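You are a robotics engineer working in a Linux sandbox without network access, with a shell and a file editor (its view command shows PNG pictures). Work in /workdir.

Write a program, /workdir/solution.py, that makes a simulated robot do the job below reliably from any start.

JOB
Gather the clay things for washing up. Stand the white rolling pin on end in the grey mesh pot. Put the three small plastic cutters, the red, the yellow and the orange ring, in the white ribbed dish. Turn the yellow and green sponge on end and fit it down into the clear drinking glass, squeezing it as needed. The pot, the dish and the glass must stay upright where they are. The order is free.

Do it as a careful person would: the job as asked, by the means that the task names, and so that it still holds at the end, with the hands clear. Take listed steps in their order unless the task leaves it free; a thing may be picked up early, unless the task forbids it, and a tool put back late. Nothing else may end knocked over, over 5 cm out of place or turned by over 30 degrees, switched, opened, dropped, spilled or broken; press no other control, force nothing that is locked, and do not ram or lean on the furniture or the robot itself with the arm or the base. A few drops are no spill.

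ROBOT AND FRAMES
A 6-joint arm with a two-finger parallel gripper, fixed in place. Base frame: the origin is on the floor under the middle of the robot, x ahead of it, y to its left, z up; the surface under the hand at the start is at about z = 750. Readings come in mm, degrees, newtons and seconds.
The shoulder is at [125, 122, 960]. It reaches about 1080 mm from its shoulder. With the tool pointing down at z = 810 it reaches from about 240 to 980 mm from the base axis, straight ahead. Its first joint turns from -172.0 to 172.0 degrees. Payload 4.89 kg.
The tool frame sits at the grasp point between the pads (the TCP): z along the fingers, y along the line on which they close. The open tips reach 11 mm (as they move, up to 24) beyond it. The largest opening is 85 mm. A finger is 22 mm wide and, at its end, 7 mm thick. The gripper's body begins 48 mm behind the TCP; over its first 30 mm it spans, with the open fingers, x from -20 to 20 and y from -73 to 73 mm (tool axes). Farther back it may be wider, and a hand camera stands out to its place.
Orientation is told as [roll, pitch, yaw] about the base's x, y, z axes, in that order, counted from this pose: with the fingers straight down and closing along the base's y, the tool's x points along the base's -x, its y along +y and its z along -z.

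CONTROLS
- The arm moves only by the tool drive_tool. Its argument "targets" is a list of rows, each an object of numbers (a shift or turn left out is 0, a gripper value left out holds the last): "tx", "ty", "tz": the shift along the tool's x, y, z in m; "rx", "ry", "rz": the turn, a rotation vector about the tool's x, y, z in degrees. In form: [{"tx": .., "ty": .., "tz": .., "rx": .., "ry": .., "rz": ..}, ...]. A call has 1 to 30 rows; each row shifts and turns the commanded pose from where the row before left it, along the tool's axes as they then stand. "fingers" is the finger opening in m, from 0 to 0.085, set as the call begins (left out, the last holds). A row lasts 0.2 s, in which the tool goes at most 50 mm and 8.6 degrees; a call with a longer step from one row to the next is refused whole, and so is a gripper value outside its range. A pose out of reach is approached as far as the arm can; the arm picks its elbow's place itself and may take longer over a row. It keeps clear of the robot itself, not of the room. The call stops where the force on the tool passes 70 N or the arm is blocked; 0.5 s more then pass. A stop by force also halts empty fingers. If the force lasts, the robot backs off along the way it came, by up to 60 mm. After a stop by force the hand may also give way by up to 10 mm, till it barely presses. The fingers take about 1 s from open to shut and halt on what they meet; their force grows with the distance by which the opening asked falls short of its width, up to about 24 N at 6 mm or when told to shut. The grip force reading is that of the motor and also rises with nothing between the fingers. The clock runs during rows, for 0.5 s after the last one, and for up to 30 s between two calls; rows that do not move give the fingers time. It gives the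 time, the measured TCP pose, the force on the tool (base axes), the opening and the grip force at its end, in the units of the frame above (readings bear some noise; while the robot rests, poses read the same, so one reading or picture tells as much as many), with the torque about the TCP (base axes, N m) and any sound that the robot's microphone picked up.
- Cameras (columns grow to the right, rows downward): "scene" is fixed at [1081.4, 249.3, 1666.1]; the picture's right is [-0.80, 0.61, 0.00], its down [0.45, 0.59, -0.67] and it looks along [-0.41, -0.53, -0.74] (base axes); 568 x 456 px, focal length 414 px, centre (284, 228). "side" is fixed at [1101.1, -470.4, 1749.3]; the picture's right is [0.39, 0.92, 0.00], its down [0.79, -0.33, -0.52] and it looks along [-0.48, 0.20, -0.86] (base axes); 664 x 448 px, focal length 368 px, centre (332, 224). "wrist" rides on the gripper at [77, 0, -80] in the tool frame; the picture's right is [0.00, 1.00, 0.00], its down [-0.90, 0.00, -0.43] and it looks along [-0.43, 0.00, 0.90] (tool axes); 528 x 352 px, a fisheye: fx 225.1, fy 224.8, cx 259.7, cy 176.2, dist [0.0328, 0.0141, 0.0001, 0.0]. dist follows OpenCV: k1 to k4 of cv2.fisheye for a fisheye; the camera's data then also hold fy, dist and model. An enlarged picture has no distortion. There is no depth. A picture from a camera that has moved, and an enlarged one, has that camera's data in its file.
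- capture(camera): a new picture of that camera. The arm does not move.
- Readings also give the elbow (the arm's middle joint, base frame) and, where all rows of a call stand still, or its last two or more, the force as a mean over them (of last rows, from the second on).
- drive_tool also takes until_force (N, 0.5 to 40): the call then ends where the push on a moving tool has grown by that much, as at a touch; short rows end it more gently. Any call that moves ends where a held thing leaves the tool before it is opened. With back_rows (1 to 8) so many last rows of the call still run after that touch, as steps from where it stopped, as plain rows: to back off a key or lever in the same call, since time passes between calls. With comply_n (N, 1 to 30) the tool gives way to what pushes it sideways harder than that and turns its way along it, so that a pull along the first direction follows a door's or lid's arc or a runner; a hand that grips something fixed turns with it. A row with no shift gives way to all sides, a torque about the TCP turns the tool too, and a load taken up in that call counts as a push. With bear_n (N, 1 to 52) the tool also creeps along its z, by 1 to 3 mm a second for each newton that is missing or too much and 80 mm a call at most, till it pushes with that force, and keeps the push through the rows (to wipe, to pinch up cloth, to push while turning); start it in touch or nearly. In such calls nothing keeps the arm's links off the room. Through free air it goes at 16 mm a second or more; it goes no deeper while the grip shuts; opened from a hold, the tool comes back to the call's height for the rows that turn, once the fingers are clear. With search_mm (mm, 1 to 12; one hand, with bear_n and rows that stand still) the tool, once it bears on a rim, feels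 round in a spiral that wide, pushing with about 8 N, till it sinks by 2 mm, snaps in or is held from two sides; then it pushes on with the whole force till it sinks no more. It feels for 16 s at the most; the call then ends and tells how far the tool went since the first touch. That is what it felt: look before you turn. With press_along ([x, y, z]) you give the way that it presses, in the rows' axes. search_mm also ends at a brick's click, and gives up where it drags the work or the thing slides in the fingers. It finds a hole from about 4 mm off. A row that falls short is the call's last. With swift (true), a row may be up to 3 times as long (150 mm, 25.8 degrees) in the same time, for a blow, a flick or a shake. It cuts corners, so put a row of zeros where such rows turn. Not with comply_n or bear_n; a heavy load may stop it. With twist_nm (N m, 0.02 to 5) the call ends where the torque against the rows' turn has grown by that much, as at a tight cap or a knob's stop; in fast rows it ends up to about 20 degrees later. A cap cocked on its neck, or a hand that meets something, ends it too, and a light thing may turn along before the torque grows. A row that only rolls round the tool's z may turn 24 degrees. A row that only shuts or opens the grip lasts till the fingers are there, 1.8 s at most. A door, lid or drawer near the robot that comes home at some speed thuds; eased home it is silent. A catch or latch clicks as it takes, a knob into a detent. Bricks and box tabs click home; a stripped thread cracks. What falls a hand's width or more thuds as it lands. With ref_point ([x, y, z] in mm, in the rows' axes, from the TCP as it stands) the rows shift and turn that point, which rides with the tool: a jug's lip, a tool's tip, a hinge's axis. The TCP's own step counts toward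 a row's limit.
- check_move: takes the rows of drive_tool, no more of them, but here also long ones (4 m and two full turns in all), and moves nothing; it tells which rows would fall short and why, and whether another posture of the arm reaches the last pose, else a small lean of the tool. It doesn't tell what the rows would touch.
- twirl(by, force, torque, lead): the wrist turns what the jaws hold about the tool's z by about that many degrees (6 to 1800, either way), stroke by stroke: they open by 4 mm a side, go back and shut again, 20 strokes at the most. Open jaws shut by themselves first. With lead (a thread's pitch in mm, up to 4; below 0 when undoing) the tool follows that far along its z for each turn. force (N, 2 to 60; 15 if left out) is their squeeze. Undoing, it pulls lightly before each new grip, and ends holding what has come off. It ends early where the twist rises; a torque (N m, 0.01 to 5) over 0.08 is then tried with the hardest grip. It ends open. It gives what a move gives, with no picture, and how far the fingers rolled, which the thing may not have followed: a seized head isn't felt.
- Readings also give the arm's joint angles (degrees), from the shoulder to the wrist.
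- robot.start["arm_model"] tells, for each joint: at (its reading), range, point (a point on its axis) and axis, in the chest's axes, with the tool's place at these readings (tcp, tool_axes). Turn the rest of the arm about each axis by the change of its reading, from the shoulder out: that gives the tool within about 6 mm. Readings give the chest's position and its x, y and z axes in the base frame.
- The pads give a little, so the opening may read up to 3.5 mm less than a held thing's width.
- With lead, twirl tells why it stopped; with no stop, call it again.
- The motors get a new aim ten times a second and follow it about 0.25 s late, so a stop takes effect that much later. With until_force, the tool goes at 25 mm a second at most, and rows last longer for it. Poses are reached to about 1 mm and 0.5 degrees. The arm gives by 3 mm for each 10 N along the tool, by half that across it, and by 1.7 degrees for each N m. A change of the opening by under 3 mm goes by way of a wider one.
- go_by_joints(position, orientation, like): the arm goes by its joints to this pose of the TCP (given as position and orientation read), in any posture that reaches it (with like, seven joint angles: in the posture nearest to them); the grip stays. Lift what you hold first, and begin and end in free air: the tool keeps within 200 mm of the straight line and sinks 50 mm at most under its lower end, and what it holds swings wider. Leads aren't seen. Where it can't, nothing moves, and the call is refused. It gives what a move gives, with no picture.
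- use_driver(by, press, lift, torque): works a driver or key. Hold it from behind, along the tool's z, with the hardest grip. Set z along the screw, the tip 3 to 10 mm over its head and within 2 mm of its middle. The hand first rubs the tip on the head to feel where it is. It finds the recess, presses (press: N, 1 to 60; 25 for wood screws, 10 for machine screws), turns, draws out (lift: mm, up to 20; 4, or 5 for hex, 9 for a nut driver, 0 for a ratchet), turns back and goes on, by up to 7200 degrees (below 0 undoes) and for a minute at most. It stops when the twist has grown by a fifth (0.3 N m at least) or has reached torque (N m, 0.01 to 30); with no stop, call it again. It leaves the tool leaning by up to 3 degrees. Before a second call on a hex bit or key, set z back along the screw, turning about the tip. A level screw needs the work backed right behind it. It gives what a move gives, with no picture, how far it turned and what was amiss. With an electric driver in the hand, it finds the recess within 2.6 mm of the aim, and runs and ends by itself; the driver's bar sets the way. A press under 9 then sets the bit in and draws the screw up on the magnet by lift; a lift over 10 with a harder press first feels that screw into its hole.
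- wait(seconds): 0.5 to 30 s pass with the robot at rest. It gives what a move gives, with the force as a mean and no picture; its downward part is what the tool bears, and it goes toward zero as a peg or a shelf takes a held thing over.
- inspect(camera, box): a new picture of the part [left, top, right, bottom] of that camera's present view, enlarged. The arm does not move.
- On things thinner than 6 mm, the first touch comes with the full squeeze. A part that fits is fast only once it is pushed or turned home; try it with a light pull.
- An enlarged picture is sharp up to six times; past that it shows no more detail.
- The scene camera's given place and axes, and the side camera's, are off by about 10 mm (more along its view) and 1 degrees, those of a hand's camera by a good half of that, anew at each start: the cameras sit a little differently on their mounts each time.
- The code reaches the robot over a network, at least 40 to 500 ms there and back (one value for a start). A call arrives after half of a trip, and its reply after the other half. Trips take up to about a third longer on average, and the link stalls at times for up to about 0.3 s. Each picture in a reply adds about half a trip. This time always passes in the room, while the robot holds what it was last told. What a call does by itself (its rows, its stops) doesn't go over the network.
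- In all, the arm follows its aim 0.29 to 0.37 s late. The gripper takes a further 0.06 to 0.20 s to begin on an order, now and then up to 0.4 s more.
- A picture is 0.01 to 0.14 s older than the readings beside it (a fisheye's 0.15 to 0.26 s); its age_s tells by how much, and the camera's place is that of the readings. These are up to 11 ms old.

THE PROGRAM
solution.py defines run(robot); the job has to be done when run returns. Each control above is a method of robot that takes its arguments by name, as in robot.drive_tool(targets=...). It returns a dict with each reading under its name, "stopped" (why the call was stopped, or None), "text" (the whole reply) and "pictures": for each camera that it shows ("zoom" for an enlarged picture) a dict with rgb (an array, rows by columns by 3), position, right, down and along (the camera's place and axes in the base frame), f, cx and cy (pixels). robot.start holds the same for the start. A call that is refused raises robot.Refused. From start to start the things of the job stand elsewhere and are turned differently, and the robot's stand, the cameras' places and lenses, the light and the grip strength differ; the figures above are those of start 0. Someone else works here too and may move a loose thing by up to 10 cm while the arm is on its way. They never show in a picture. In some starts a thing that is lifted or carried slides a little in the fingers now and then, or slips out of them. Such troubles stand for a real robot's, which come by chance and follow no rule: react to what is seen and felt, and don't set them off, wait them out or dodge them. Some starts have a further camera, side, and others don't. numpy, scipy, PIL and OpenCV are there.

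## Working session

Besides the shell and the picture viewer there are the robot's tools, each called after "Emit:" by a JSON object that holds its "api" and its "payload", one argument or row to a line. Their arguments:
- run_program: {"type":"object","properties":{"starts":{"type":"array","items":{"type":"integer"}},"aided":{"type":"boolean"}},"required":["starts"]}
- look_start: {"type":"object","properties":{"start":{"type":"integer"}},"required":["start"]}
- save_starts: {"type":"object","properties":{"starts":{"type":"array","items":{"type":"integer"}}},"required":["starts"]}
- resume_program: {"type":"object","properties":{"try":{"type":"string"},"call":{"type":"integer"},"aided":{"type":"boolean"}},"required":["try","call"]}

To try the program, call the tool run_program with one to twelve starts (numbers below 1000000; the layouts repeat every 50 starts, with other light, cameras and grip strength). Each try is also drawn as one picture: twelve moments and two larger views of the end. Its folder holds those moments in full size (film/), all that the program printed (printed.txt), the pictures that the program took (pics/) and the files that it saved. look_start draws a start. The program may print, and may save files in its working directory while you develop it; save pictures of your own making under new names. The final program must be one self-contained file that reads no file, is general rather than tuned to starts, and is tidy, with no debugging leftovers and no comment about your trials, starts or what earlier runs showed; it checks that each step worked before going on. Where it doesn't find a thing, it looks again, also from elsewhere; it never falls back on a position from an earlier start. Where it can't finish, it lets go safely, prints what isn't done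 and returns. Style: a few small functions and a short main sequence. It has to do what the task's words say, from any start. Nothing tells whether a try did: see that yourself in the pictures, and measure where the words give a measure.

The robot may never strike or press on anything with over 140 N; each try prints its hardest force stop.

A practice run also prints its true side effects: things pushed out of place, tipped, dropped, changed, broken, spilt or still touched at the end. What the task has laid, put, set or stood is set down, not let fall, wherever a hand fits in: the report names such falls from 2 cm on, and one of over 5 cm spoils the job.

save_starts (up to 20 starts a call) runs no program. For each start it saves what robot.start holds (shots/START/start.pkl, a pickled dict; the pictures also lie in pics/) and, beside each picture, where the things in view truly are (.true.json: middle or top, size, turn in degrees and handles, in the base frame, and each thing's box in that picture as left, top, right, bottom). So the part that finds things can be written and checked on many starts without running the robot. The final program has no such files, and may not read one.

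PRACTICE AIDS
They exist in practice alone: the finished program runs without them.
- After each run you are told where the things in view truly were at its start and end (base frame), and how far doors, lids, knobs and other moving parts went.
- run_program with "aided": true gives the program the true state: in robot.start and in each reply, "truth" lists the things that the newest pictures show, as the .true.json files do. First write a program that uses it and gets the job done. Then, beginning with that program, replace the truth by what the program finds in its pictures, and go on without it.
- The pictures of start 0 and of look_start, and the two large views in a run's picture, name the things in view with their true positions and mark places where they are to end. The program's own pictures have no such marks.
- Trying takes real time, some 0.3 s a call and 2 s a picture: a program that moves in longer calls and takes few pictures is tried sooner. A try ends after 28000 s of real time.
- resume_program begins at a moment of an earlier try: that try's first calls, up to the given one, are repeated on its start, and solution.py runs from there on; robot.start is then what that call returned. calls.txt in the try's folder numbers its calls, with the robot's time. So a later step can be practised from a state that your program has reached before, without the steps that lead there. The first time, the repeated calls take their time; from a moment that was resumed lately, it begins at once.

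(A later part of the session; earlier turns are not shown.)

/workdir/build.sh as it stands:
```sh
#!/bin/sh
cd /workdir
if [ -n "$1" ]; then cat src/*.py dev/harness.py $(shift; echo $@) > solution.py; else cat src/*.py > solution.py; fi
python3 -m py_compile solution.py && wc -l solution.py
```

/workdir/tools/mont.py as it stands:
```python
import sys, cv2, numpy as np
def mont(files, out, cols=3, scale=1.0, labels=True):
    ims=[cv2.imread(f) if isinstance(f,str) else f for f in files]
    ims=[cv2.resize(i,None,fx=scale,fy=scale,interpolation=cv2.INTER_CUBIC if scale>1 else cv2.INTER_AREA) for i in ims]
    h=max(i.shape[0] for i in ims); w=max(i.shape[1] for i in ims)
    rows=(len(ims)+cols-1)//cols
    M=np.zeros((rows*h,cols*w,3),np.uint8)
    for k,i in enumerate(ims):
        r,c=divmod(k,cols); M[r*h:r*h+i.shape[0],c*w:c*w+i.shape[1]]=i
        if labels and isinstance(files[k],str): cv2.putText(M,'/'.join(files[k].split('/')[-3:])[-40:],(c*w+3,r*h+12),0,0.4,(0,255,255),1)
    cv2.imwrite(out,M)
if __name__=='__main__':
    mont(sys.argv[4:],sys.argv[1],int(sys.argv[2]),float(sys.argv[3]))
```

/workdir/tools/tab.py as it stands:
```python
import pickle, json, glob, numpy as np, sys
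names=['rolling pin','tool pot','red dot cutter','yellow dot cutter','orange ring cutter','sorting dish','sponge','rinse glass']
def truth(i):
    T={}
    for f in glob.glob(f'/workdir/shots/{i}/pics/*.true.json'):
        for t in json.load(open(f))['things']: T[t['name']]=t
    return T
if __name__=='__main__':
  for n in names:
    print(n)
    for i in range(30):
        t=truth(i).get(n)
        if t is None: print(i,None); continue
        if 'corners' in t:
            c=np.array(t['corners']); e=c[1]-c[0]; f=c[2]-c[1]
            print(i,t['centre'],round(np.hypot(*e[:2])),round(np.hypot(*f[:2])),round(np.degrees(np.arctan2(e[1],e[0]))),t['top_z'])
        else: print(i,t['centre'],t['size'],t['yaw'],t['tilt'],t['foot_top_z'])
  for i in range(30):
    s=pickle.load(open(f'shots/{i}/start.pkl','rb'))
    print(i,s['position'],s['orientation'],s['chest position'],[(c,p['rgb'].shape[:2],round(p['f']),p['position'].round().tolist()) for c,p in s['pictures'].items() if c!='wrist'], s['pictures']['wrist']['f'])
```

```bash
cd /workdir && cat dev/harness.py dev/lib.py dev/ed.py
```

```text
# ======== dev harness
import pickle, time, traceback
NAMES={'pin':'rolling pin','pot':'tool pot','red':'red dot cutter','yellow':'yellow dot cutter','orange':'orange ring cutter','dish':'sorting dish','sponge':'sponge','glass':'rinse glass'}
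LOG=[]; TRUTH={}; STATE={}
def say(*a):
    with open('log.txt','a') as f: print(*a,file=f)
class Spy:
    def __init__(s,robot):
        s.robot=robot; s.start=robot.start; s.Refused=robot.Refused; s.n=0; s.t=time.process_time(); s.seen(robot.start)
    def seen(s,r):
        for t in r.get('truth') or []:
            old=TRUTH.get(t['name']); TRUTH[t['name']]=t
            if t['name'] in NAMES.values() and (old is None or np.linalg.norm(np.subtract(old['centre'],t['centre']))>3):
                say('      truth',t['name'],t['centre'],t.get('yaw'),t.get('tilt'),t.get('foot_top_z',t.get('top_z')))
    def __getattr__(s,k):
        def f(**kw):
            cpu=time.process_time()-s.t
            r=getattr(s.robot,k)(**kw); s.n+=1; s.t=time.process_time()
            o={a:b for a,b in kw.items() if a!='targets'}
            if k=='drive_tool':
                say(s.n,f"t{r['clock']} cpu{cpu:.1f} rows{len(kw['targets'])}",o or '',r['position'],np.round(r['orientation']).astype(int).tolist(),'F',r['ft_force'],'gap',r['finger_gap'],r['finger_force'],(r['stopped'] or '')[:70],'SHORT' if 'out of reach' in r['text'] else '',r.get('sound') or '')
            else: say(s.n,k,o,f'cpu{cpu:.1f}')
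            STATE['n']=s.n; s.seen(r); return r
        return f
_view=Arm.view
def view(self,*a,**k):
    v=_view(self,*a,**k); LOG.append(dict(n=STATE['n'],picture=v.picture,hand=v.hand,tool=self.measured(),gap=self.gap,truth=dict(TRUTH),load=self.load,tag=STATE.get('tag'))); STATE['arm']=self; return v
Arm.view=view
def brief(x):
    if isinstance(x,Find): return f'Find({x.score:.2f} {np.round(x.at,1)} y{x.yaw:.0f} {None if x.size is None else np.round(x.size,1)})'
    if isinstance(x,Pose): return f'Pose({np.round(x.p,1)} z{np.round(x.R[:,2],2)} x{np.round(x.R[:,0],2)})'
    if isinstance(x,(list,tuple)): return '['+' '.join(brief(y) for y in x[:3])+']'
    if isinstance(x,(int,np.integer)): return str(x)
    if isinstance(x,np.ndarray): return str(np.round(x,1)) if x.size<8 else 'array'
    if isinstance(x,(float,np.floating)): return f'{x:.2f}'
    return str(x) if isinstance(x,(str,int,bool,np.bool_,type(None))) else '_'
def traced(name):
    if name not in globals(): return
    g=globals()[name]
    def f(*a,**k):
        STATE['tag']=(name,[x for x in a if isinstance(x,str)])
        try: r=g(*a,**k)
        except Trouble as e:
            say('  !!',name,[x for x in a if isinstance(x,str)],e); raise
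        say('  >>',name,*[x for x in a if isinstance(x,str)],'=',brief(r)); return r
    globals()[name]=f
for _n in 'find find_bench calibrate colour_cast plan_grasp plan_release showing in_hand is_in is_held press_home drag_nearer put_away'.split(): traced(_n)
_run=run
def run(robot):
    try: _run(Spy(robot))
    except Exception: traceback.print_exc(); say(traceback.format_exc())
    a=STATE.get('arm')
    if a: pickle.dump(dict(log=LOG,truth=TRUTH,mount=a.mount,cast=a.cast,bench=a.room.bench,things={k:tuple(v) for k,v in a.room.things.items()}) if not [l.update(tool=tuple(l['tool'])) for l in LOG] is None else 0,open('log.pkl','wb'))
import sys,pickle,time,glob,os
sys.path.insert(0,'/workdir/tools')
from mont import mont
from tab import truth
for _f in sorted(glob.glob('/workdir/src/*.py')): exec(compile(open(_f).read(),_f,'exec'))
NAMES={'pin':'rolling pin','pot':'tool pot','red':'red dot cutter','yellow':'yellow dot cutter','orange':'orange ring cutter','dish':'sorting dish','sponge':'sponge','glass':'rinse glass'}
def offset(i): return np.array(truth(i%50)['rolling pin']['centre'])-[469,-459,764]
def load(run):
    D=pickle.load(open(f'/workdir/runs/{run}/log.pkl','rb')); D['views']=[View(l['picture'],l['hand'],D['mount'],D['cast']) for l in D['log']]; return D
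def bgr(v): return v.picture['rgb'][...,::-1].copy()
def hullpic(points,lim,base=None,s=1):
    im=np.zeros((lim[1]-lim[0],lim[3]-lim[2],3),'u1') if base is None else base
    p=points[(points[:,0]>lim[0])&(points[:,0]<lim[1]-2)&(points[:,1]>lim[2])&(points[:,1]<lim[3]-2)]; p=p[np.argsort(p[:,2])]
    c=cv2.applyColorMap(np.uint8((p[:,2:]-750)*3),cv2.COLORMAP_TURBO)[:,0]
    for d in (0,1): im[(p[:,0]-lim[0]).astype(int)+d,(p[:,1]-lim[2]).astype(int)]=c
    return im
def mosaic(V,lim,h=0):
    g=Grid(lim,1); return np.dstack([fuse(V,g.at_height(h),[v.picture['rgb'][...,k] for v in V]) for k in (2,1,0)]).astype('u1')
class Fake:
    start={'position':[600,-200,1120],'orientation':[0,0,0],'finger_gap':20}
def static_points():
    c='/workdir/scratch/static.npy'
    if not os.path.exists(c):
        D=load('015_start5'); r=Room(); r.start_map(D['views'][1:9])
        for v in D['views'][9:]: r.carve(v)
        for k,t in D['things'].items():
            if k in VESSELS: r.note(k,Find(*t))
        np.save(c,r.clutter().data-offset(5))
    return np.load(c)
def fake(i):
    T=truth(i); off=offset(i); r=Room(); r.points=static_points()+off; r.bench=(265+off[0],1115+off[0],-600+off[1],450+off[1])
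    for n in VESSELS: r.note(n,Find(1,vec(*T[NAMES[n]]['centre'][:2],TABLE+VESSELS[n].height),0,None))
    sp=T['sponge']; c=np.array(sp['corners']); e=max((c[1]-c[0],c[2]-c[1]),key=np.linalg.norm)
    r.note('sponge',Find(1,vec(*sp['centre']),np.degrees(np.arctan2(e[1],e[0]))%180,SPONGE))
    r.note('pin',Find(1,vec(*T['rolling pin']['centre']),41,PIN))
    return Arm(Fake,r)
tilt_of=lambda m: None if m is None else round(np.degrees(np.arccos(-m.pose.R[2,2])))
class F:
    def __init__(s,p): s.p='/workdir/'+p; s.s=open(s.p).read()
    def rep(s,a,b):
        assert s.s.count(a)==1,(s.s.count(a),a); s.s=s.s.replace(a,b); s.save(); return s
    def cut(s,a,b,new):
        i=s.s.index(a); j=s.s.index(b,i+1) if b else len(s.s); s.s=s.s[:i]+new+s.s[j:]; s.save(); return s
    def save(s): open(s.p,'w').write(s.s)
```

```bash
cd /workdir && ./build.sh dev
```

```text
926 solution.py
```

Emit:
{"api": "run_program", "payload": {
  "starts": [14,2,15,28,12,1],
  "aided": true
}}

```text
start 14: the program ran to its end; ended at 382 s after 146 calls; force stops 0; side effects: none; picture: runs/017_start14/film.png
truly, at the start (base frame, mm): rolling pin middle [519.0, -459.0, 764.0], turned 41.0 degrees; tool pot middle [380.0, -460.0, 799.0], turned -90.0 degrees; red dot cutter middle [524.0, -293.0, 756.0], turned -90.0 degrees; sorting dish middle [869.0, -311.0, 773.0], turned 131.0 degrees; yellow dot cutter middle [531.0, -316.0, 756.0], turned -105.0 degrees; orange ring cutter middle [357.0, -295.0, 755.0], turned 95.0 degrees; sponge middle [957.0, 143.0, 766.0]; rinse glass middle [863.0, -64.0, 796.0], turned 116.0 degrees; oval steel scraper middle [395.0, -351.0, 752.0], turned 8.0 degrees; black clay patty middle [396.0, -307.0, 753.0]; ball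 stylus middle [520.0, -503.0, 755.0], turned 41.0 degrees; needle tool middle [556.0, -504.0, 754.0], turned 25.0 degrees; daisy charm middle [371.0, -179.0, 758.0], turned -90.0 degrees; chain-nose pliers middle [586.0, -540.0, 756.0], turned -90.0 degrees; daisy charm middle [364.0, -162.0, 758.0], turned -90.0 degrees; two-flower charm middle [382.0, -164.0, 758.0], turned -150.0 degrees
truly, at the end (base frame, mm): rolling pin middle [380.0, -461.0, 866.0], turned -146.0 degrees; tool pot middle [380.0, -460.0, 799.0], turned -90.0 degrees; red dot cutter middle [878.0, -329.0, 764.0], turned -76.0 degrees; sorting dish middle [869.0, -311.0, 773.0], turned 131.0 degrees; yellow dot cutter middle [868.0, -296.0, 764.0], turned -86.0 degrees; orange ring cutter middle [857.0, -319.0, 763.0], turned 60.0 degrees; sponge middle [864.0, -64.0, 809.0]; rinse glass middle [863.0, -64.0, 796.0], turned 116.0 degrees; oval steel scraper middle [395.0, -351.0, 752.0], turned 8.0 degrees; black clay patty middle [396.0, -307.0, 753.0]; ball stylus middle [520.0, -503.0, 755.0], turned 41.0 degrees; dark purple clay offcut middle [586.0, -253.0, 775.0]; needle tool middle [556.0, -504.0, 754.0], turned 25.0 degrees; wrapped purple clay block middle [592.0, -261.0, 760.0], turned -86.0 degrees; daisy charm middle [371.0, -179.0, 758.0], turned -90.0 degrees; chain-nose pliers middle [586.0, -540.0, 756.0], turned -90.0 degrees
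truly, parts that move: UV lamp start key slides from 0 (shut) to 2 (open) mm: -0 at the start, -0 to -0 on the way, -0 at the end; UV lamp drawer slides from 0 (shut) to 85 (open) mm: 0 at the start, 0 to 0 on the way, 0 at the end; dial turns from 0 (shut) to 355 (open) degrees: 0 at the start, 0 to 0 on the way, 0 at the end; pliers handle turns from 0 (shut) to 14 (open) degrees: -0 at the start, -0 to -0 on the way, -0 at the end

start 2: the program ran to its end; ended at 252 s after 117 calls; force stops 0; side effects: sponge is still touched; picture: runs/017_start2/film.png
truly, at the start (base frame, mm): rolling pin middle [569.0, -409.0, 764.0], turned 41.0 degrees; tool pot middle [430.0, -410.0, 799.0], turned -90.0 degrees; red dot cutter middle [574.0, -243.0, 756.0], turned -90.0 degrees; sorting dish middle [930.0, -240.0, 773.0], turned 40.0 degrees; yellow dot cutter middle [581.0, -266.0, 756.0], turned -105.0 degrees; orange ring cutter middle [447.0, -476.0, 755.0], turned -122.0 degrees; sponge middle [1004.0, -37.0, 766.0]; rinse glass middle [889.0, 61.0, 796.0], turned 110.0 degrees; daisy charm middle [421.0, -129.0, 758.0], turned -90.0 degrees; two-flower charm middle [432.0, -114.0, 758.0], turned -150.0 degrees; two-flower charm middle [440.0, -98.0, 758.0], turned -60.0 degrees; daisy charm middle [414.0, -112.0, 758.0], turned -90.0 degrees; daisy charm middle [422.0, -95.0, 758.0], turned -90.0 degrees; baking tile middle [464.0, -111.0, 753.0], turned -90.0 degrees; two-flower charm middle [451.0, -81.0, 758.0], turned -100.0 degrees; daisy charm middle [434.0, -80.0, 758.0], turned -90.0 degrees
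truly, at the end (base frame, mm): rolling pin middle [569.0, -409.0, 764.0], turned 41.0 degrees; tool pot middle [430.0, -410.0, 799.0], turned -90.0 degrees; sorting dish middle [930.0, -240.0, 773.0], turned 40.0 degrees; orange ring cutter middle [913.0, -240.0, 763.0], turned -76.0 degrees; sponge middle [946.0, -67.0, 888.0]; rinse glass middle [889.0, 61.0, 796.0], turned 110.0 degrees; lid of the box for ear hooks middle [812.0, -188.0, 759.0], turned -58.0 degrees; gift box lid middle [1100.0, -150.0, 756.0], turned -90.0 degrees; gift box middle [1100.0, 0.0, 763.0], turned -90.0 degrees; pink baked pendant middle [763.0, -140.0, 752.0], turned 80.0 degrees; pink baked pendant middle [757.0, -89.0, 752.0], turned -50.0 degrees; yellow clay lump middle [766.0, -15.0, 757.0]; resin jar lid middle [765.0, -250.0, 801.0], turned -98.0 degrees; resin jar middle [765.0, -250.0, 776.0], turned -98.0 degrees; white baked pendant middle [717.0, -125.0, 752.0], turned -80.0 degrees; white baked pendant middle [724.0, -166.0, 752.0], turned -110.0 degrees
truly, parts that move: UV lamp start key slides from 0 (shut) to 2 (open) mm: -0 at the start, -0 to -0 on the way, -0 at the end; UV lamp drawer slides from 0 (shut) to 85 (open) mm: 0 at the start, 0 to 0 on the way, 0 at the end; pliers handle turns from 0 (shut) to 14 (open) degrees: -0 at the start, -0 to -0 on the way, -0 at the end
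there is no room to get at the sponge
Traceback (most recent call last):
  File "solution.py", line 923, in run
    try: _run(Spy(robot))
         ~~~~^^^^^^^^^^^^
  File "solution.py", line 870, in run
    if not put_away(arm, name):
           ~~~~~~~~^^^^^^^^^^^
  File "solution.py", line 915, in f
    try: r=g(*a,**k)
           ~^^^^^^^^
  File "solution.py", line 854, in put_away
    set_down(arm, name)
    ~~~~~~~~^^^^^^^^^^^
  File "solution.py", line 811, in set_down
    release = line_up(arm, GOALS[name], lambda: plan_release(arm, name, hold, arm.gap))
  File "solution.py", line 738, in line_up
    go_over(arm, needed(plan(), f"get at the {name}"))
                        ~~~~^^
  File "solution.py", line 811, in <lambda>
    release = line_up(arm, GOALS[name], lambda: plan_release(arm, name, hold, arm.gap))
                                                ~~~~~~~~~~~~^^^^^^^^^^^^^^^^^^^^^^^^^^
  File "solution.py", line 915, in f
    try: r=g(*a,**k)
           ~^^^^^^^^
  File "solution.py", line 688, in plan_release
    return choose(arm, releases(name, hold, gap, room.things),
  File "solution.py", line 683, in choose
    return cheapest([(cost + arm.effort(move.pose) / 20, move) for cost, move in options], clearance, least, ample)
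                             ~~~~~~~~~~^^^^^^^^^^^
  File "solution.py", line 537, in effort
    return np.inf if angles is None else np.abs(angles - joints(self.pose)).max()
                                                ~~~~~~~^~~~~~~~~~~~~~~~~~~
TypeError: unsupported operand type(s) for -: 'float' and 'NoneType'

start 15: the program ran to its end; ended at 667 s after 322 calls; force stops 0; side effects: none; picture: runs/017_start15/film.png
truly, at the start (base frame, mm): rolling pin middle [619.0, -509.0, 764.0], turned 41.0 degrees; tool pot middle [480.0, -510.0, 799.0], turned -90.0 degrees; red dot cutter middle [624.0, -343.0, 756.0], turned -90.0 degrees; sorting dish middle [1037.0, -347.0, 773.0], turned -3.0 degrees; yellow dot cutter middle [631.0, -366.0, 756.0], turned -105.0 degrees; orange ring cutter middle [547.0, -359.0, 755.0], turned -67.0 degrees; sponge middle [1040.0, -7.0, 766.0]; rinse glass middle [997.0, -231.0, 796.0], turned 11.0 degrees; oval steel scraper middle [495.0, -401.0, 752.0], turned 8.0 degrees; black clay patty middle [496.0, -357.0, 753.0]; daisy charm middle [471.0, -229.0, 758.0], turned -90.0 degrees
truly, at the end (base frame, mm): rolling pin middle [481.0, -510.0, 866.0], turned 171.0 degrees; tool pot middle [480.0, -510.0, 799.0], turned -90.0 degrees; red dot cutter middle [625.0, -343.0, 756.0], turned -89.0 degrees; sorting dish middle [1037.0, -347.0, 773.0], turned -3.0 degrees; yellow dot cutter middle [726.0, -367.0, 757.0], turned -46.0 degrees; orange ring cutter middle [549.0, -360.0, 755.0], turned -68.0 degrees; sponge middle [997.0, -232.0, 810.0]; rinse glass middle [997.0, -231.0, 796.0], turned 11.0 degrees; oval steel scraper middle [495.0, -401.0, 752.0], turned 8.0 degrees; black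 clay patty middle [496.0, -357.0, 753.0]; ball stylus middle [620.0, -553.0, 755.0], turned 41.0 degrees; dark purple clay offcut middle [685.0, -303.0, 775.0]; needle tool middle [656.0, -554.0, 754.0], turned 25.0 degrees; wrapped purple clay block middle [691.0, -311.0, 760.0], turned -87.0 degrees; daisy charm middle [471.0, -229.0, 758.0], turned -90.0 degrees; chain-nose pliers middle [686.0, -590.0, 756.0], turned -90.0 degrees
truly, parts that move: UV lamp start key slides from 0 (shut) to 2 (open) mm: -0 at the start, -0 to -0 on the way, -0 at the end; UV lamp drawer slides from 0 (shut) to 85 (open) mm: 0 at the start, 0 to 0 on the way, 0 at the end; pliers handle turns from 0 (shut) to 14 (open) degrees: -0 at the start, -0 to -0 on the way, -0 at the end
there is no room to get at the dish
there is no room to get at the dish
there is no room to get at the dish
there is no room to get at the dish
not done red
there is no room to get at the dish
there is no room to get at the dish
there is no room to get at the dish
the fingers met something on the way to the yellow
not done yellow
there is no room to get at the dish
there is no room to get at the dish
there is no room to get at the dish
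there is no room to get at the dish
not done orange

start 28: the program ran to its end; ended at 294 s after 149 calls; force stops 0; side effects: none; picture: runs/017_start28/film.png
truly, at the start (base frame, mm): rolling pin middle [619.0, -409.0, 764.0], turned 41.0 degrees; tool pot middle [469.0, -484.0, 799.0], turned -1.0 degrees; red dot cutter middle [624.0, -243.0, 756.0], turned -90.0 degrees; sorting dish middle [1022.0, -10.0, 773.0], turned -151.0 degrees; yellow dot cutter middle [631.0, -266.0, 756.0], turned -105.0 degrees; orange ring cutter middle [578.0, -235.0, 755.0], turned 80.0 degrees; sponge middle [1040.0, 306.0, 766.0]; rinse glass middle [781.0, 168.0, 796.0], turned -67.0 degrees; clay scale tare button middle [554.0, 330.0, 769.0], slid to -0.0 (shut 0.0, open 2.0); sheeter thickness dial middle [590.0, 553.0, 855.0], turned to 0.0 degrees (shut 0.0, open 100.0); clay scale middle [640.0, 385.0, 759.0], turned -90.0 degrees; clear bead tray middle [626.0, 111.0, 753.0], turned -90.0 degrees; daisy charm middle [456.0, -26.0, 758.0], turned -90.0 degrees; daisy charm middle [474.0, -26.0, 758.0], turned -90.0 degrees; daisy charm middle [491.0, -23.0, 758.0], turned -90.0 degrees; daisy charm middle [441.0, -37.0, 758.0], turned -90.0 degrees
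truly, at the end (base frame, mm): rolling pin middle [467.0, -484.0, 866.0], turned -148.0 degrees; tool pot middle [469.0, -484.0, 799.0], turned -1.0 degrees; sorting dish middle [1022.0, -10.0, 773.0], turned -151.0 degrees; orange ring cutter middle [1025.0, -10.0, 776.0], turned 124.0 degrees; sponge middle [1040.0, 306.0, 766.0]; rinse glass middle [781.0, 168.0, 796.0], turned -67.0 degrees; oval steel scraper middle [495.0, -301.0, 752.0], turned 8.0 degrees; black clay patty middle [496.0, -257.0, 753.0]; ball stylus middle [620.0, -453.0, 755.0], turned 41.0 degrees; needle tool middle [656.0, -455.0, 754.0], turned 25.0 degrees; chain-nose pliers middle [686.0, -490.0, 756.0], turned -90.0 degrees; pliers handle middle [684.0, -522.0, 756.0], turned to -0.0 degrees (shut 0.0, open 14.0); daisy charm middle [471.0, -129.0, 758.0], turned -90.0 degrees; dark purple clay offcut middle [686.0, -203.0, 775.0]; two-flower charm middle [482.0, -114.0, 758.0], turned -150.0 degrees; daisy charm middle [464.0, -112.0, 758.0], turned -90.0 degrees
truly, parts that move: clay scale tare button slides from 0 (shut) to 2 (open) mm: -0 at the start, -0 to -0 on the way, -0 at the end; sheeter thickness dial turns from 0 (shut) to 100 (open) degrees: 0 at the start, 0 to 0 on the way, 0 at the end; UV lamp start key slides from 0 (shut) to 2 (open) mm: -0 at the start, -0 to -0 on the way, -0 at the end; UV lamp drawer slides from 0 (shut) to 85 (open) mm: 0 at the start, 0 to 0 on the way, 0 at the end; pliers handle turns from 0 (shut) to 14 (open) degrees: -0 at the start, -0 to -0 on the way, -0 at the end; dial turns from 0 (shut) to 355 (open) degrees: 0 at the start, 0 to 0 on the way, 0 at the end
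the orange did not come along
there is no room to shift the sponge
there is no room to shift the sponge
there is no room to shift the sponge
there is no room to shift the sponge
not done sponge

start 12: the program ran to its end; ended at 646 s after 258 calls; force stops 0; side effects: none; picture: runs/017_start12/film.png
truly, at the start (base frame, mm): rolling pin middle [619.0, -459.0, 764.0], turned 41.0 degrees; tool pot middle [469.0, -503.0, 799.0], turned 174.0 degrees; red dot cutter middle [624.0, -293.0, 756.0], turned -90.0 degrees; sorting dish middle [1025.0, -77.0, 773.0], turned 50.0 degrees; yellow dot cutter middle [631.0, -316.0, 756.0], turned -105.0 degrees; orange ring cutter middle [541.0, -309.0, 755.0], turned -159.0 degrees; sponge middle [1059.0, 67.0, 766.0]; rinse glass middle [886.0, -47.0, 796.0], turned -85.0 degrees; cream clay bead middle [577.0, 41.0, 753.0], turned -80.0 degrees; pink clay bead middle [579.0, 28.0, 753.0], turned -105.0 degrees; cream clay bead middle [591.0, 36.0, 753.0], turned -20.0 degrees; cream clay bead middle [593.0, 50.0, 753.0], turned -40.0 degrees; pink clay bead middle [593.0, 19.0, 753.0], turned -138.0 degrees; cream clay bead middle [601.0, 29.0, 753.0], turned 10.0 degrees; pink clay bead middle [604.0, 42.0, 753.0], turned -80.0 degrees; large white clay block middle [627.0, -32.0, 762.0]
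truly, at the end (base frame, mm): rolling pin middle [472.0, -504.0, 866.0], turned 37.0 degrees; tool pot middle [469.0, -503.0, 799.0], turned 174.0 degrees; red dot cutter middle [1031.0, -76.0, 764.0], turned 4.0 degrees; sorting dish middle [1025.0, -77.0, 773.0], turned 50.0 degrees; yellow dot cutter middle [1031.0, -76.0, 777.0], turned -90.0 degrees; orange ring cutter middle [540.0, -309.0, 755.0], turned 170.0 degrees; sponge middle [886.0, -47.0, 809.0]; rinse glass middle [886.0, -47.0, 796.0], turned -85.0 degrees; oval steel scraper middle [495.0, -351.0, 752.0], turned 8.0 degrees; black clay patty middle [496.0, -307.0, 753.0]; ball stylus middle [620.0, -503.0, 755.0], turned 41.0 degrees; needle tool middle [656.0, -504.0, 754.0], turned 25.0 degrees; chain-nose pliers middle [686.0, -540.0, 756.0], turned -90.0 degrees; dark purple clay offcut middle [686.0, -253.0, 775.0]; pliers handle middle [684.0, -572.0, 756.0], turned to -0.0 degrees (shut 0.0, open 14.0); wrapped purple clay block middle [692.0, -261.0, 760.0], turned -86.0 degrees
truly, parts that move: UV lamp start key slides from 0 (shut) to 2 (open) mm: -0 at the start, -0 to -0 on the way, -0 at the end; UV lamp drawer slides from 0 (shut) to 85 (open) mm: 0 at the start, 0 to 0 on the way, 0 at the end; pliers handle turns from 0 (shut) to 14 (open) degrees: -0 at the start, -0 to -0 on the way, -0 at the end
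the orange met something on its way in
the orange met something on its way in
the orange met something on its way in
the orange met something on its way in
not done orange
there is no room to shift the sponge
there is no room to shift the sponge
there is no room to get at the sponge

start 1: the program ran to its end; ended at 376 s after 165 calls; force stops 0; side effects: none; picture: runs/017_start1/film.png
truly, at the start (base frame, mm): rolling pin middle [569.0, -459.0, 764.0], turned 41.0 degrees; tool pot middle [410.0, -449.0, 799.0], turned -161.0 degrees; sorting dish middle [995.0, -110.0, 773.0], turned 169.0 degrees; yellow dot cutter middle [581.0, -316.0, 756.0], turned -105.0 degrees; sponge middle [904.0, 47.0, 766.0]; rinse glass middle [984.0, -267.0, 796.0], turned 163.0 degrees
truly, at the end (base frame, mm): rolling pin middle [414.0, -450.0, 866.0], turned -69.0 degrees; tool pot middle [410.0, -449.0, 799.0], turned -161.0 degrees; red dot cutter middle [1013.0, -121.0, 764.0], turned -31.0 degrees; sorting dish middle [995.0, -110.0, 773.0], turned 170.0 degrees; yellow dot cutter middle [1010.0, -103.0, 764.0], turned -146.0 degrees; orange ring cutter middle [415.0, -532.0, 755.0], turned 124.0 degrees; sponge middle [984.0, -267.0, 810.0]; rinse glass middle [984.0, -267.0, 796.0], turned 163.0 degrees; oval steel scraper middle [445.0, -351.0, 752.0], turned 8.0 degrees; black clay patty middle [446.0, -307.0, 753.0]; ball stylus middle [570.0, -503.0, 755.0], turned 41.0 degrees; dark purple clay offcut middle [636.0, -253.0, 775.0]; daisy charm middle [421.0, -179.0, 758.0], turned -90.0 degrees; two-flower charm middle [432.0, -164.0, 758.0], turned -150.0 degrees; wrapped purple clay block middle [642.0, -261.0, 760.0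], turned -86.0 degrees; needle tool middle [606.0, -504.0, 754.0], turned 25.0 degrees
truly, parts that move: UV lamp start key slides from 0 (shut) to 2 (open) mm: -0 at the start, -0 to -0 on the way, -0 at the end; UV lamp drawer slides from 0 (shut) to 85 (open) mm: 0 at the start, 0 to 0 on the way, 0 at the end; pliers handle turns from 0 (shut) to 14 (open) degrees: -0 at the start, -0 to -0 on the way, -0 at the end
there is no room to get at the orange
there is no room to get at the orange
there is no room to get at the orange
there is no room to get at the orange
not done orange
```

```bash
cd /workdir && ls runs/017_start15 && cut -c1-200 runs/017_start15/log.txt | sed -n 1,140p
```

```text
calls.txt
film
film.png
log.pkl
log.txt
pics
printed.txt
solution.py
      truth rolling pin [619.0, -509.0, 764.0] 41.0 0 [750.0, 778.0]
      truth tool pot [480.0, -510.0, 799.0] -90.0 0 [750.0, 848.0]
      truth red dot cutter [624.0, -343.0, 756.0] -90.0 0 [750.0, 763.0]
      truth sorting dish [1037.0, -347.0, 773.0] -3.0 0 [750.0, 796.0]
      truth yellow dot cutter [631.0, -366.0, 756.0] -105.0 90 [750.0, 763.0]
      truth orange ring cutter [547.0, -359.0, 755.0] -67.0 0 [750.0, 759.0]
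      truth sponge [1040.0, -7.0, 766.0] None None 782.0
      truth rinse glass [997.0, -231.0, 796.0] 11.0 0 [750.0, 842.0]
1 t1.9 cpu0.0 rows1 {'fingers': 0.0} [357.5, -431.6, 1135.9] [0, 0, 0] F [0.5, 0.4, -0.1] gap 0.0 24.2   
2 t5.3 cpu0.0 rows13  [600.7, -200.1, 1120.6] [0, 0, 0] F [0.7, -0.1, 0.6] gap 0.0 24.4   
3 capture {'camera': 'wrist'} cpu0.0
  >> colour_cast = [-0.  0.]
  >> find_bench = [411 1134 -674]
4 t10.2 cpu0.1 rows19  [520.5, -53.2, 1029.8] [0, 15, -90] F [-0.3, -0.2, 0.4] gap 0.0 24.2   
5 capture {'camera': 'wrist'} cpu0.0
6 t14.2 cpu0.0 rows15  [899.1, -12.9, 1029.0] [0, 15, -90] F [0.6, 0.5, -0.3] gap 0.0 23.9   
7 capture {'camera': 'wrist'} cpu0.0
8 t17.8 cpu0.0 rows13  [786.3, -274.3, 1030.3] [0, 15, -30] F [0.7, 0.5, 0.4] gap 0.0 24.8   
9 capture {'camera': 'wrist'} cpu0.0
10 t20.8 cpu0.0 rows10  [897.3, -194.1, 1043.1] [0, -15, 0] F [-0.1, -0.6, -0.1] gap 0.0 24.5   
11 capture {'camera': 'wrist'} cpu0.0
12 t27.0 cpu0.1 rows26  [879.9, -387.3, 1030.0] [0, 15, 120] F [-0.5, -1.3, -0.8] gap 0.0 23.8   
13 capture {'camera': 'wrist'} cpu0.0
14 t30.6 cpu0.0 rows13  [729.5, -416.9, 1030.9] [0, 15, 60] F [0.2, -0.1, 1.1] gap 0.0 24.7   
15 capture {'camera': 'wrist'} cpu0.0
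16 t34.2 cpu0.1 rows13  [400.8, -443.0, 1030.0] [0, 15, 90] F [0.2, -0.3, 0.5] gap 0.0 24.2   
17 capture {'camera': 'wrist'} cpu0.0
18 t37.2 cpu0.1 rows10  [467.2, -187.9, 1031.2] [0, 15, 60] F [0.7, 0.6, 0.0] gap 0.0 24.0   
19 capture {'camera': 'wrist'} cpu0.0
  >> calibrate = [6.  0.9 4.1 0.8 0.1 0.1]
  >> find_bench = [408 1263 -659]
  >> find pot = [Find(0.40 [ 480. -511.  848.] y0 None) Find(0.27 [ 994. -233.  848.] y0 None) Find(0.25 [1146. -101.  848.] y0 None)]
  >> find glass = [Find(0.45 [ 996. -231.  842.] y0 None) Find(0.15 [ 494. -339.  842.] y0 None) Find(0.13 [584. -13. 842.] y0 None)]
  >> find dish = [Find(0.55 [1036. -347.  796.] y0 None) Find(0.21 [ 820. -341.  796.] y0 None) Find(0.15 [698. 209. 796.] y0 None)]
  >> find pin = [Find(0.77 [ 620. -507.  764.] y42 [225  28  28]) Find(0.33 [ 448. -211.  764.] y96 [225  28  28])]
  >> find sponge = [Find(0.80 [1040.   -7.  766.] y84 [90 60 32]) Find(0.49 [1024.   -7.  780.] y84 [90 32 60]) Find(0.38 [1024.   -7.  795.] y84 [60 32 90])]
  >> find red = [Find(0.88 [ 623.  -343.8  757. ] y0 [16. 16. 13.]) Find(0.09 [ 689.  -191.8  757. ] y45 [27.5 14.7 13. ]) Find(0.09 [ 678.1 -172.9  757. ] y35 [26.4 15.4 13. ])]
  >> find yellow = [Find(0.90 [ 629.  -366.1  757. ] y70 [16.5 15.3 13. ]) Find(0.20 [1018.2   28.   757. ] y75 [27.3 21.5 13. ]) Find(0.16 [ 682.4 -579.1  757. ] y160 [27.3 18.6 13. ])]
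  >> find orange = [Find(0.79 [ 546.8 -359.3  757. ] y0 [20. 18. 13.]) Find(0.11 [ 623.1 -343.3  757. ] y115 [20.7 19.2 13. ]) Find(0.03 [ 654.1 -127.4  757. ] y140 [27.6 18.2 13. ])]
20 t53.4 cpu13.0 rows11  [524.8, -434.9, 940.1] [0, 15, 60] F [0.0, -0.3, 0.3] gap 0.0 24.4   
21 capture {'camera': 'wrist'} cpu0.0
  >> find pot = [Find(0.65 [ 480.5 -509.   848. ] y0 None) Find(0.24 [ 594.5 -555.5  848. ] y0 None) Find(0.21 [ 338.  -486.5  848. ] y0 None)]
22 t58.6 cpu0.5 rows19  [951.3, -153.7, 940.6] [0, 15, 120] F [-0.1, -0.1, -0.1] gap 0.0 24.5   
23 capture {'camera': 'wrist'} cpu0.0
  >> find glass = [Find(0.84 [ 996.5 -230.5  842. ] y0 None) Find(0.26 [1052.  -353.5  842. ] y0 None) Find(0.21 [1128.5 -319.   842. ] y0 None)]
24 t60.9 cpu0.5 rows4  [966.9, -230.0, 909.3] [0, 30, 120] F [-0.1, 0.7, 0.1] gap 0.0 24.3   
25 capture {'camera': 'wrist'} cpu0.0
  >> find dish = [Find(0.75 [1036.5 -346.5  796. ] y0 None) Find(0.33 [1003.5 -225.   796. ] y0 None) Find(0.22 [ 897.  -433.5  796. ] y0 None)]
26 t65.1 cpu0.5 rows14  [667.3, -267.2, 941.7] [0, 15, 60] F [-0.4, 0.4, 0.2] gap 0.0 24.1   
27 capture {'camera': 'wrist'} cpu0.0
  >> find red = [Find(0.92 [ 623.3 -343.8  757. ] y90 [18. 15. 13.])]
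28 capture {'camera': 'wrist'} cpu0.1
29 inspect {'camera': 'wrist', 'box': [199, 54, 309, 164]} cpu0.1
  >> find red = [Find(0.75 [ 623.4 -342.7  757. ] y90 [18.5 14.5 13. ])]
  >> plan_grasp red = [Pose([ 623.4 -342.7  779. ] z[ 0.  0. -1.] x[ 0.26 -0.97  0.  ]) 23 Pose([ 0.  0. 22.] z[-1.  0.  0.] x[0. 0. 1.])]
30 t69.4 cpu0.6 rows11 {'fingers': 0.023} [624.1, -342.4, 904.3] [0, 0, 105] F [0.0, -0.5, 0.3] gap 23.0 0.0   
31 capture {'camera': 'wrist'} cpu0.0
  >> find red = [Find(0.92 [ 623.2 -341.5  757. ] y110 [17.  14.4 13. ])]
32 capture {'camera': 'wrist'} cpu0.1
33 inspect {'camera': 'wrist', 'box': [199, 97, 309, 207]} cpu0.0
  >> find red = [Find(0.85 [ 622.8 -340.6  757. ] y90 [18.5 14.5 13. ])]
  >> plan_grasp red = [Pose([ 622.8 -340.6  779. ] z[ 0.  0. -1.] x[-0. -1.  0.]) 23 Pose([ 0.  0. 22.] z[-1.  0.  0.] x[0. 0. 1.])]
34 t72.0 cpu0.4 rows4 {'fingers': 0.023} [622.5, -340.9, 904.4] [0, 0, 90] F [0.7, 0.9, 0.0] gap 23.0 0.0   
35 t77.0 cpu0.0 rows14 {'until_force': 5.5} [622.3, -340.7, 799.6] [0, 0, 90] F [-0.3, 0.0, -0.3] gap 23.0 0.0   
36 t79.1 cpu0.0 rows7 {'until_force': 4} [622.6, -340.8, 778.6] [0, 0, 90] F [0.1, -0.7, -0.6] gap 23.0 0.0   
37 t80.5 cpu0.0 rows1 {'fingers': 0.0} [622.6, -340.8, 778.7] [0, 0, 90] F [0.1, 0.7, 0.5] gap 12.7 30.5   
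38 t83.0 cpu0.0 rows9  [622.2, -341.4, 910.5] [0, 0, 90] F [-0.4, -0.8, 0.1] gap 12.7 29.5   
      truth red dot cutter [622.0, -344.0, 888.0] -90.0 1 [882.0, 895.0]
  >> is_held red = True
  >> plan_release red = None
  >> is_held red = True
39 t84.8 cpu0.1 rows4  [621.7, -340.6, 910.2] [0, 0, 90] F [0.1, 0.2, 0.4] gap 12.7 29.9   
40 t90.0 cpu0.0 rows14 {'until_force': 4.5} [622.2, -340.7, 799.6] [0, 0, 90] F [0.2, -1.3, -0.5] gap 12.7 30.5   
      truth red dot cutter [622.0, -343.0, 777.0] -90.0 1 [771.0, 784.0]
41 t92.7 cpu0.0 rows9 {'until_force': 3} [622.6, -340.8, 778.7] [0, 0, 90] F [-0.4, 0.4, 0.1] gap 12.7 30.1 stopped in row 9: the force on the tool changed by as much as was aske  
      truth red dot cutter [622.0, -343.0, 757.0] -90.0 0 [750.0, 763.0]
42 t93.9 cpu0.0 rows1 {'fingers': 0.023} [622.6, -340.7, 778.7] [0, 0, 90] F [-0.7, 0.6, 0.8] gap 22.9 0.1   
43 t96.5 cpu0.0 rows9  [621.3, -341.2, 904.1] [0, 0, 90] F [0.2, -0.9, 0.0] gap 22.9 0.1   
44 t100.4 cpu0.3 rows14  [980.8, -248.9, 905.1] [0, 30, 120] F [-0.9, -0.3, 0.0] gap 22.9 0.1   
45 capture {'camera': 'wrist'} cpu0.0
  >> find dish = [Find(0.73 [1035.5 -346.   796. ] y0 None) Find(0.31 [ 998.  -221.5  796. ] y0 None) Find(0.25 [ 896.  -431.5  796. ] y0 None)]
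46 capture {'camera': 'wrist'} cpu0.3
  >> showing red = 0.00
  >> is_in red = False
47 t105.0 cpu0.4 rows14  [668.0, -263.7, 940.3] [0, 15, 60] F [0.4, 0.2, 0.8] gap 22.9 0.0   
48 capture {'camera': 'wrist'} cpu0.0
  >> find red = [Find(0.91 [ 622.  -343.8  757. ] y90 [18.  13.5 13. ])]
49 capture {'camera': 'wrist'} cpu0.1
50 inspect {'camera': 'wrist', 'box': [199, 50, 309, 160]} cpu0.1
  >> find red = [Find(0.76 [ 621.9 -342.7  757. ] y90 [18.5 14.5 13. ])]
  >> plan_grasp red = [Pose([ 621.9 -342.7  779. ] z[ 0.  0. -1.] x[ 0.26 -0.97  0.  ]) 23 Pose([ 0.  0. 22.] z[-1.  0.  0.] x[0. 0. 1.])]
51 t109.3 cpu0.6 rows11 {'fingers': 0.023} [621.8, -342.7, 904.3] [0, 0, 105] F [-0.5, 0.3, 0.0] gap 22.9 0.0   
52 capture {'camera': 'wrist'} cpu0.0
  >> find red = [Find(0.95 [ 622.1 -341.8  757. ] y90 [18.  13.5 13. ])]
53 capture {'camera': 'wrist'} cpu0.1
54 inspect {'camera': 'wrist', 'box': [198, 97, 308, 207]} cpu0.1
  >> find red = [Find(0.83 [ 621.3 -340.9  757. ] y90 [18.5 14.5 13. ])]
  >> plan_grasp red = [Pose([ 621.3 -340.9  779. ] z[ 0.  0. -1.] x[ 0.26 -0.97  0.  ]) 23 Pose([ 0.  0. 22.] z[-1.  0.  0.] x[0. 0. 1.])]
55 t111.9 cpu0.4 rows4 {'fingers': 0.023} [621.8, -340.6, 904.5] [0, 0, 105] F [0.1, 0.5, 0.2] gap 22.9 0.1   
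56 t116.9 cpu0.0 rows14 {'until_force': 5.5} [621.5, -339.7, 799.0] [0, 0, 105] F [1.0, 0.5, -1.0] gap 22.9 0.0   
57 t119.1 cpu0.0 rows7 {'until_force': 4} [622.0, -340.2, 778.9] [0, 0, 105] F [0.0, 0.3, -0.2] gap 22.9 0.0   
58 t120.5 cpu0.0 rows1 {'fingers': 0.0} [622.0, -340.2, 779.0] [0, 0, 105] F [-0.1, 0.2, 0.3] gap 13.5 29.6   
59 t123.0 cpu0.0 rows9  [620.6, -340.7, 911.4] [0, 0, 105] F [-0.2, 0.3, 0.1] gap 13.5 29.9   
      truth red dot cutter [621.0, -343.0, 889.0] -90.0 0 [882.0, 896.0]
  >> is_held red = True
  >> plan_release red = None
  >> is_held red = True
60 t124.7 cpu0.1 rows4  [621.7, -340.3, 910.0] [0, 0, 105] F [-1.0, -0.7, -0.2] gap 13.5 29.7   
61 t130.0 cpu0.0 rows14 {'until_force': 4.5} [621.2, -340.6, 799.6] [0, 0, 105] F [0.0, 0.4, 0.0] gap 13.5 30.2   
      truth red dot cutter [622.0, -343.0, 777.0] -90.0 0 [771.0, 784.0]
62 t132.6 cpu0.0 rows9 {'until_force': 3} [621.4, -340.7, 778.9] [0, 0, 105] F [-0.4, 0.4, 0.4] gap 13.5 29.8 stopped in row 9: the force on the tool changed by as much as was aske  
      truth red dot cutter [622.0, -343.0, 757.0] -90.0 0 [750.0, 763.0]
63 t133.8 cpu0.0 rows1 {'fingers': 0.023} [621.3, -340.6, 778.9] [0, 0, 105] F [-0.2, -0.2, 0.1] gap 23.2 0.2   
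64 t136.3 cpu0.0 rows9  [622.4, -341.6, 903.8] [0, 0, 105] F [-0.4, -0.5, -0.7] gap 23.2 0.1   
65 t140.2 cpu0.3 rows14  [977.0, -249.0, 905.5] [0, 30, 120] F [-0.1, -0.4, 0.0] gap 23.2 0.1   
66 capture {'camera': 'wrist'} cpu0.0
  >> find dish = [Find(0.74 [1036.  -345.5  796. ] y0 None) Find(0.33 [ 998.5 -222.5  796. ] y0 None) Find(0.22 [ 896.5 -431.   796. ] y0 None)]
67 capture {'camera': 'wrist'} cpu0.2
  >> showing red = 0.00
  >> is_in red = False
68 t144.6 cpu0.3 rows14  [663.8, -265.0, 941.3] [0, 15, 60] F [-0.4, 0.8, -0.2] gap 23.2 0.0   
69 capture {'camera': 'wrist'} cpu0.0
  >> find red = [Find(0.93 [ 621.8 -344.2  757. ] y90 [18.  13.5 13. ])]
70 capture {'camera': 'wrist'} cpu0.1
71 inspect {'camera': 'wrist', 'box': [196, 52, 306, 162]} cpu0.0
  >> find red = [Find(0.75 [ 621.7 -343.   757. ] y90 [18.  14.5 13. ])]
  >> plan_grasp red = [Pose([ 621.7 -343.   779. ] z[ 0.  0. -1.] x[-0.26  0.97  0.  ]) 23 Pose([ 0.  0. 22.] z[-1.  0.  0.] x[0. 0. 1.])]
72 t152.5 cpu0.7 rows28 {'fingers': 0.023} [621.7, -342.6, 903.8] [0, 0, -75] F [-0.1, -0.4, 0.3] gap 23.2 0.0   
73 capture {'camera': 'wrist'} cpu0.0
  >> find red = [Find(0.94 [ 622.8 -345.6  757. ] y90 [18. 15. 13.]) Find(0.07 [ 690.  -191.3  757. ] y40 [22.8  8.1 13. ])]
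74 capture {'camera': 'wrist'} cpu0.1
75 inspect {'camera': 'wrist', 'box': [198, 99, 308, 209]} cpu0.1
  >> find red = [Find(0.87 [ 623.6 -345.8  757. ] y90 [18.5 14.5 13. ])]
  >> plan_grasp red = [Pose([ 623.6 -345.8  779. ] z[ 0.  0. -1.] x[-0.26  0.97  0.  ]) 23 Pose([ 0.  0. 22.] z[-1.  0.  0.] x[0. 0. 1.])]
76 t155.1 cpu0.4 rows4 {'fingers': 0.023} [623.2, -345.7, 903.7] [0, 0, -75] F [0.1, -0.1, -0.9] gap 23.2 0.0   
77 t160.1 cpu0.0 rows14 {'until_force': 5.5} [623.6, -344.7, 798.2] [0, 0, -75] F [0.0, -0.5, 0.0] gap 23.2 0.1   
78 t162.2 cpu0.0 rows7 {'until_force': 4} [623.5, -345.6, 779.4] [0, 0, -75] F [-0.1, -0.1, -0.1] gap 23.2 0.1   
79 t163.6 cpu0.0 rows1 {'fingers': 0.0} [623.7, -345.3, 778.4] [0, 0, -75] F [0.4, 0.0, 0.5] gap 13.4 30.4   
80 t166.1 cpu0.0 rows9  [622.2, -345.7, 910.8] [0, 0, -75] F [-0.1, -0.2, 0.4] gap 13.4 29.8   
      truth red dot cutter [622.0, -343.0, 889.0] -90.0 0 [882.0, 895.0]
```

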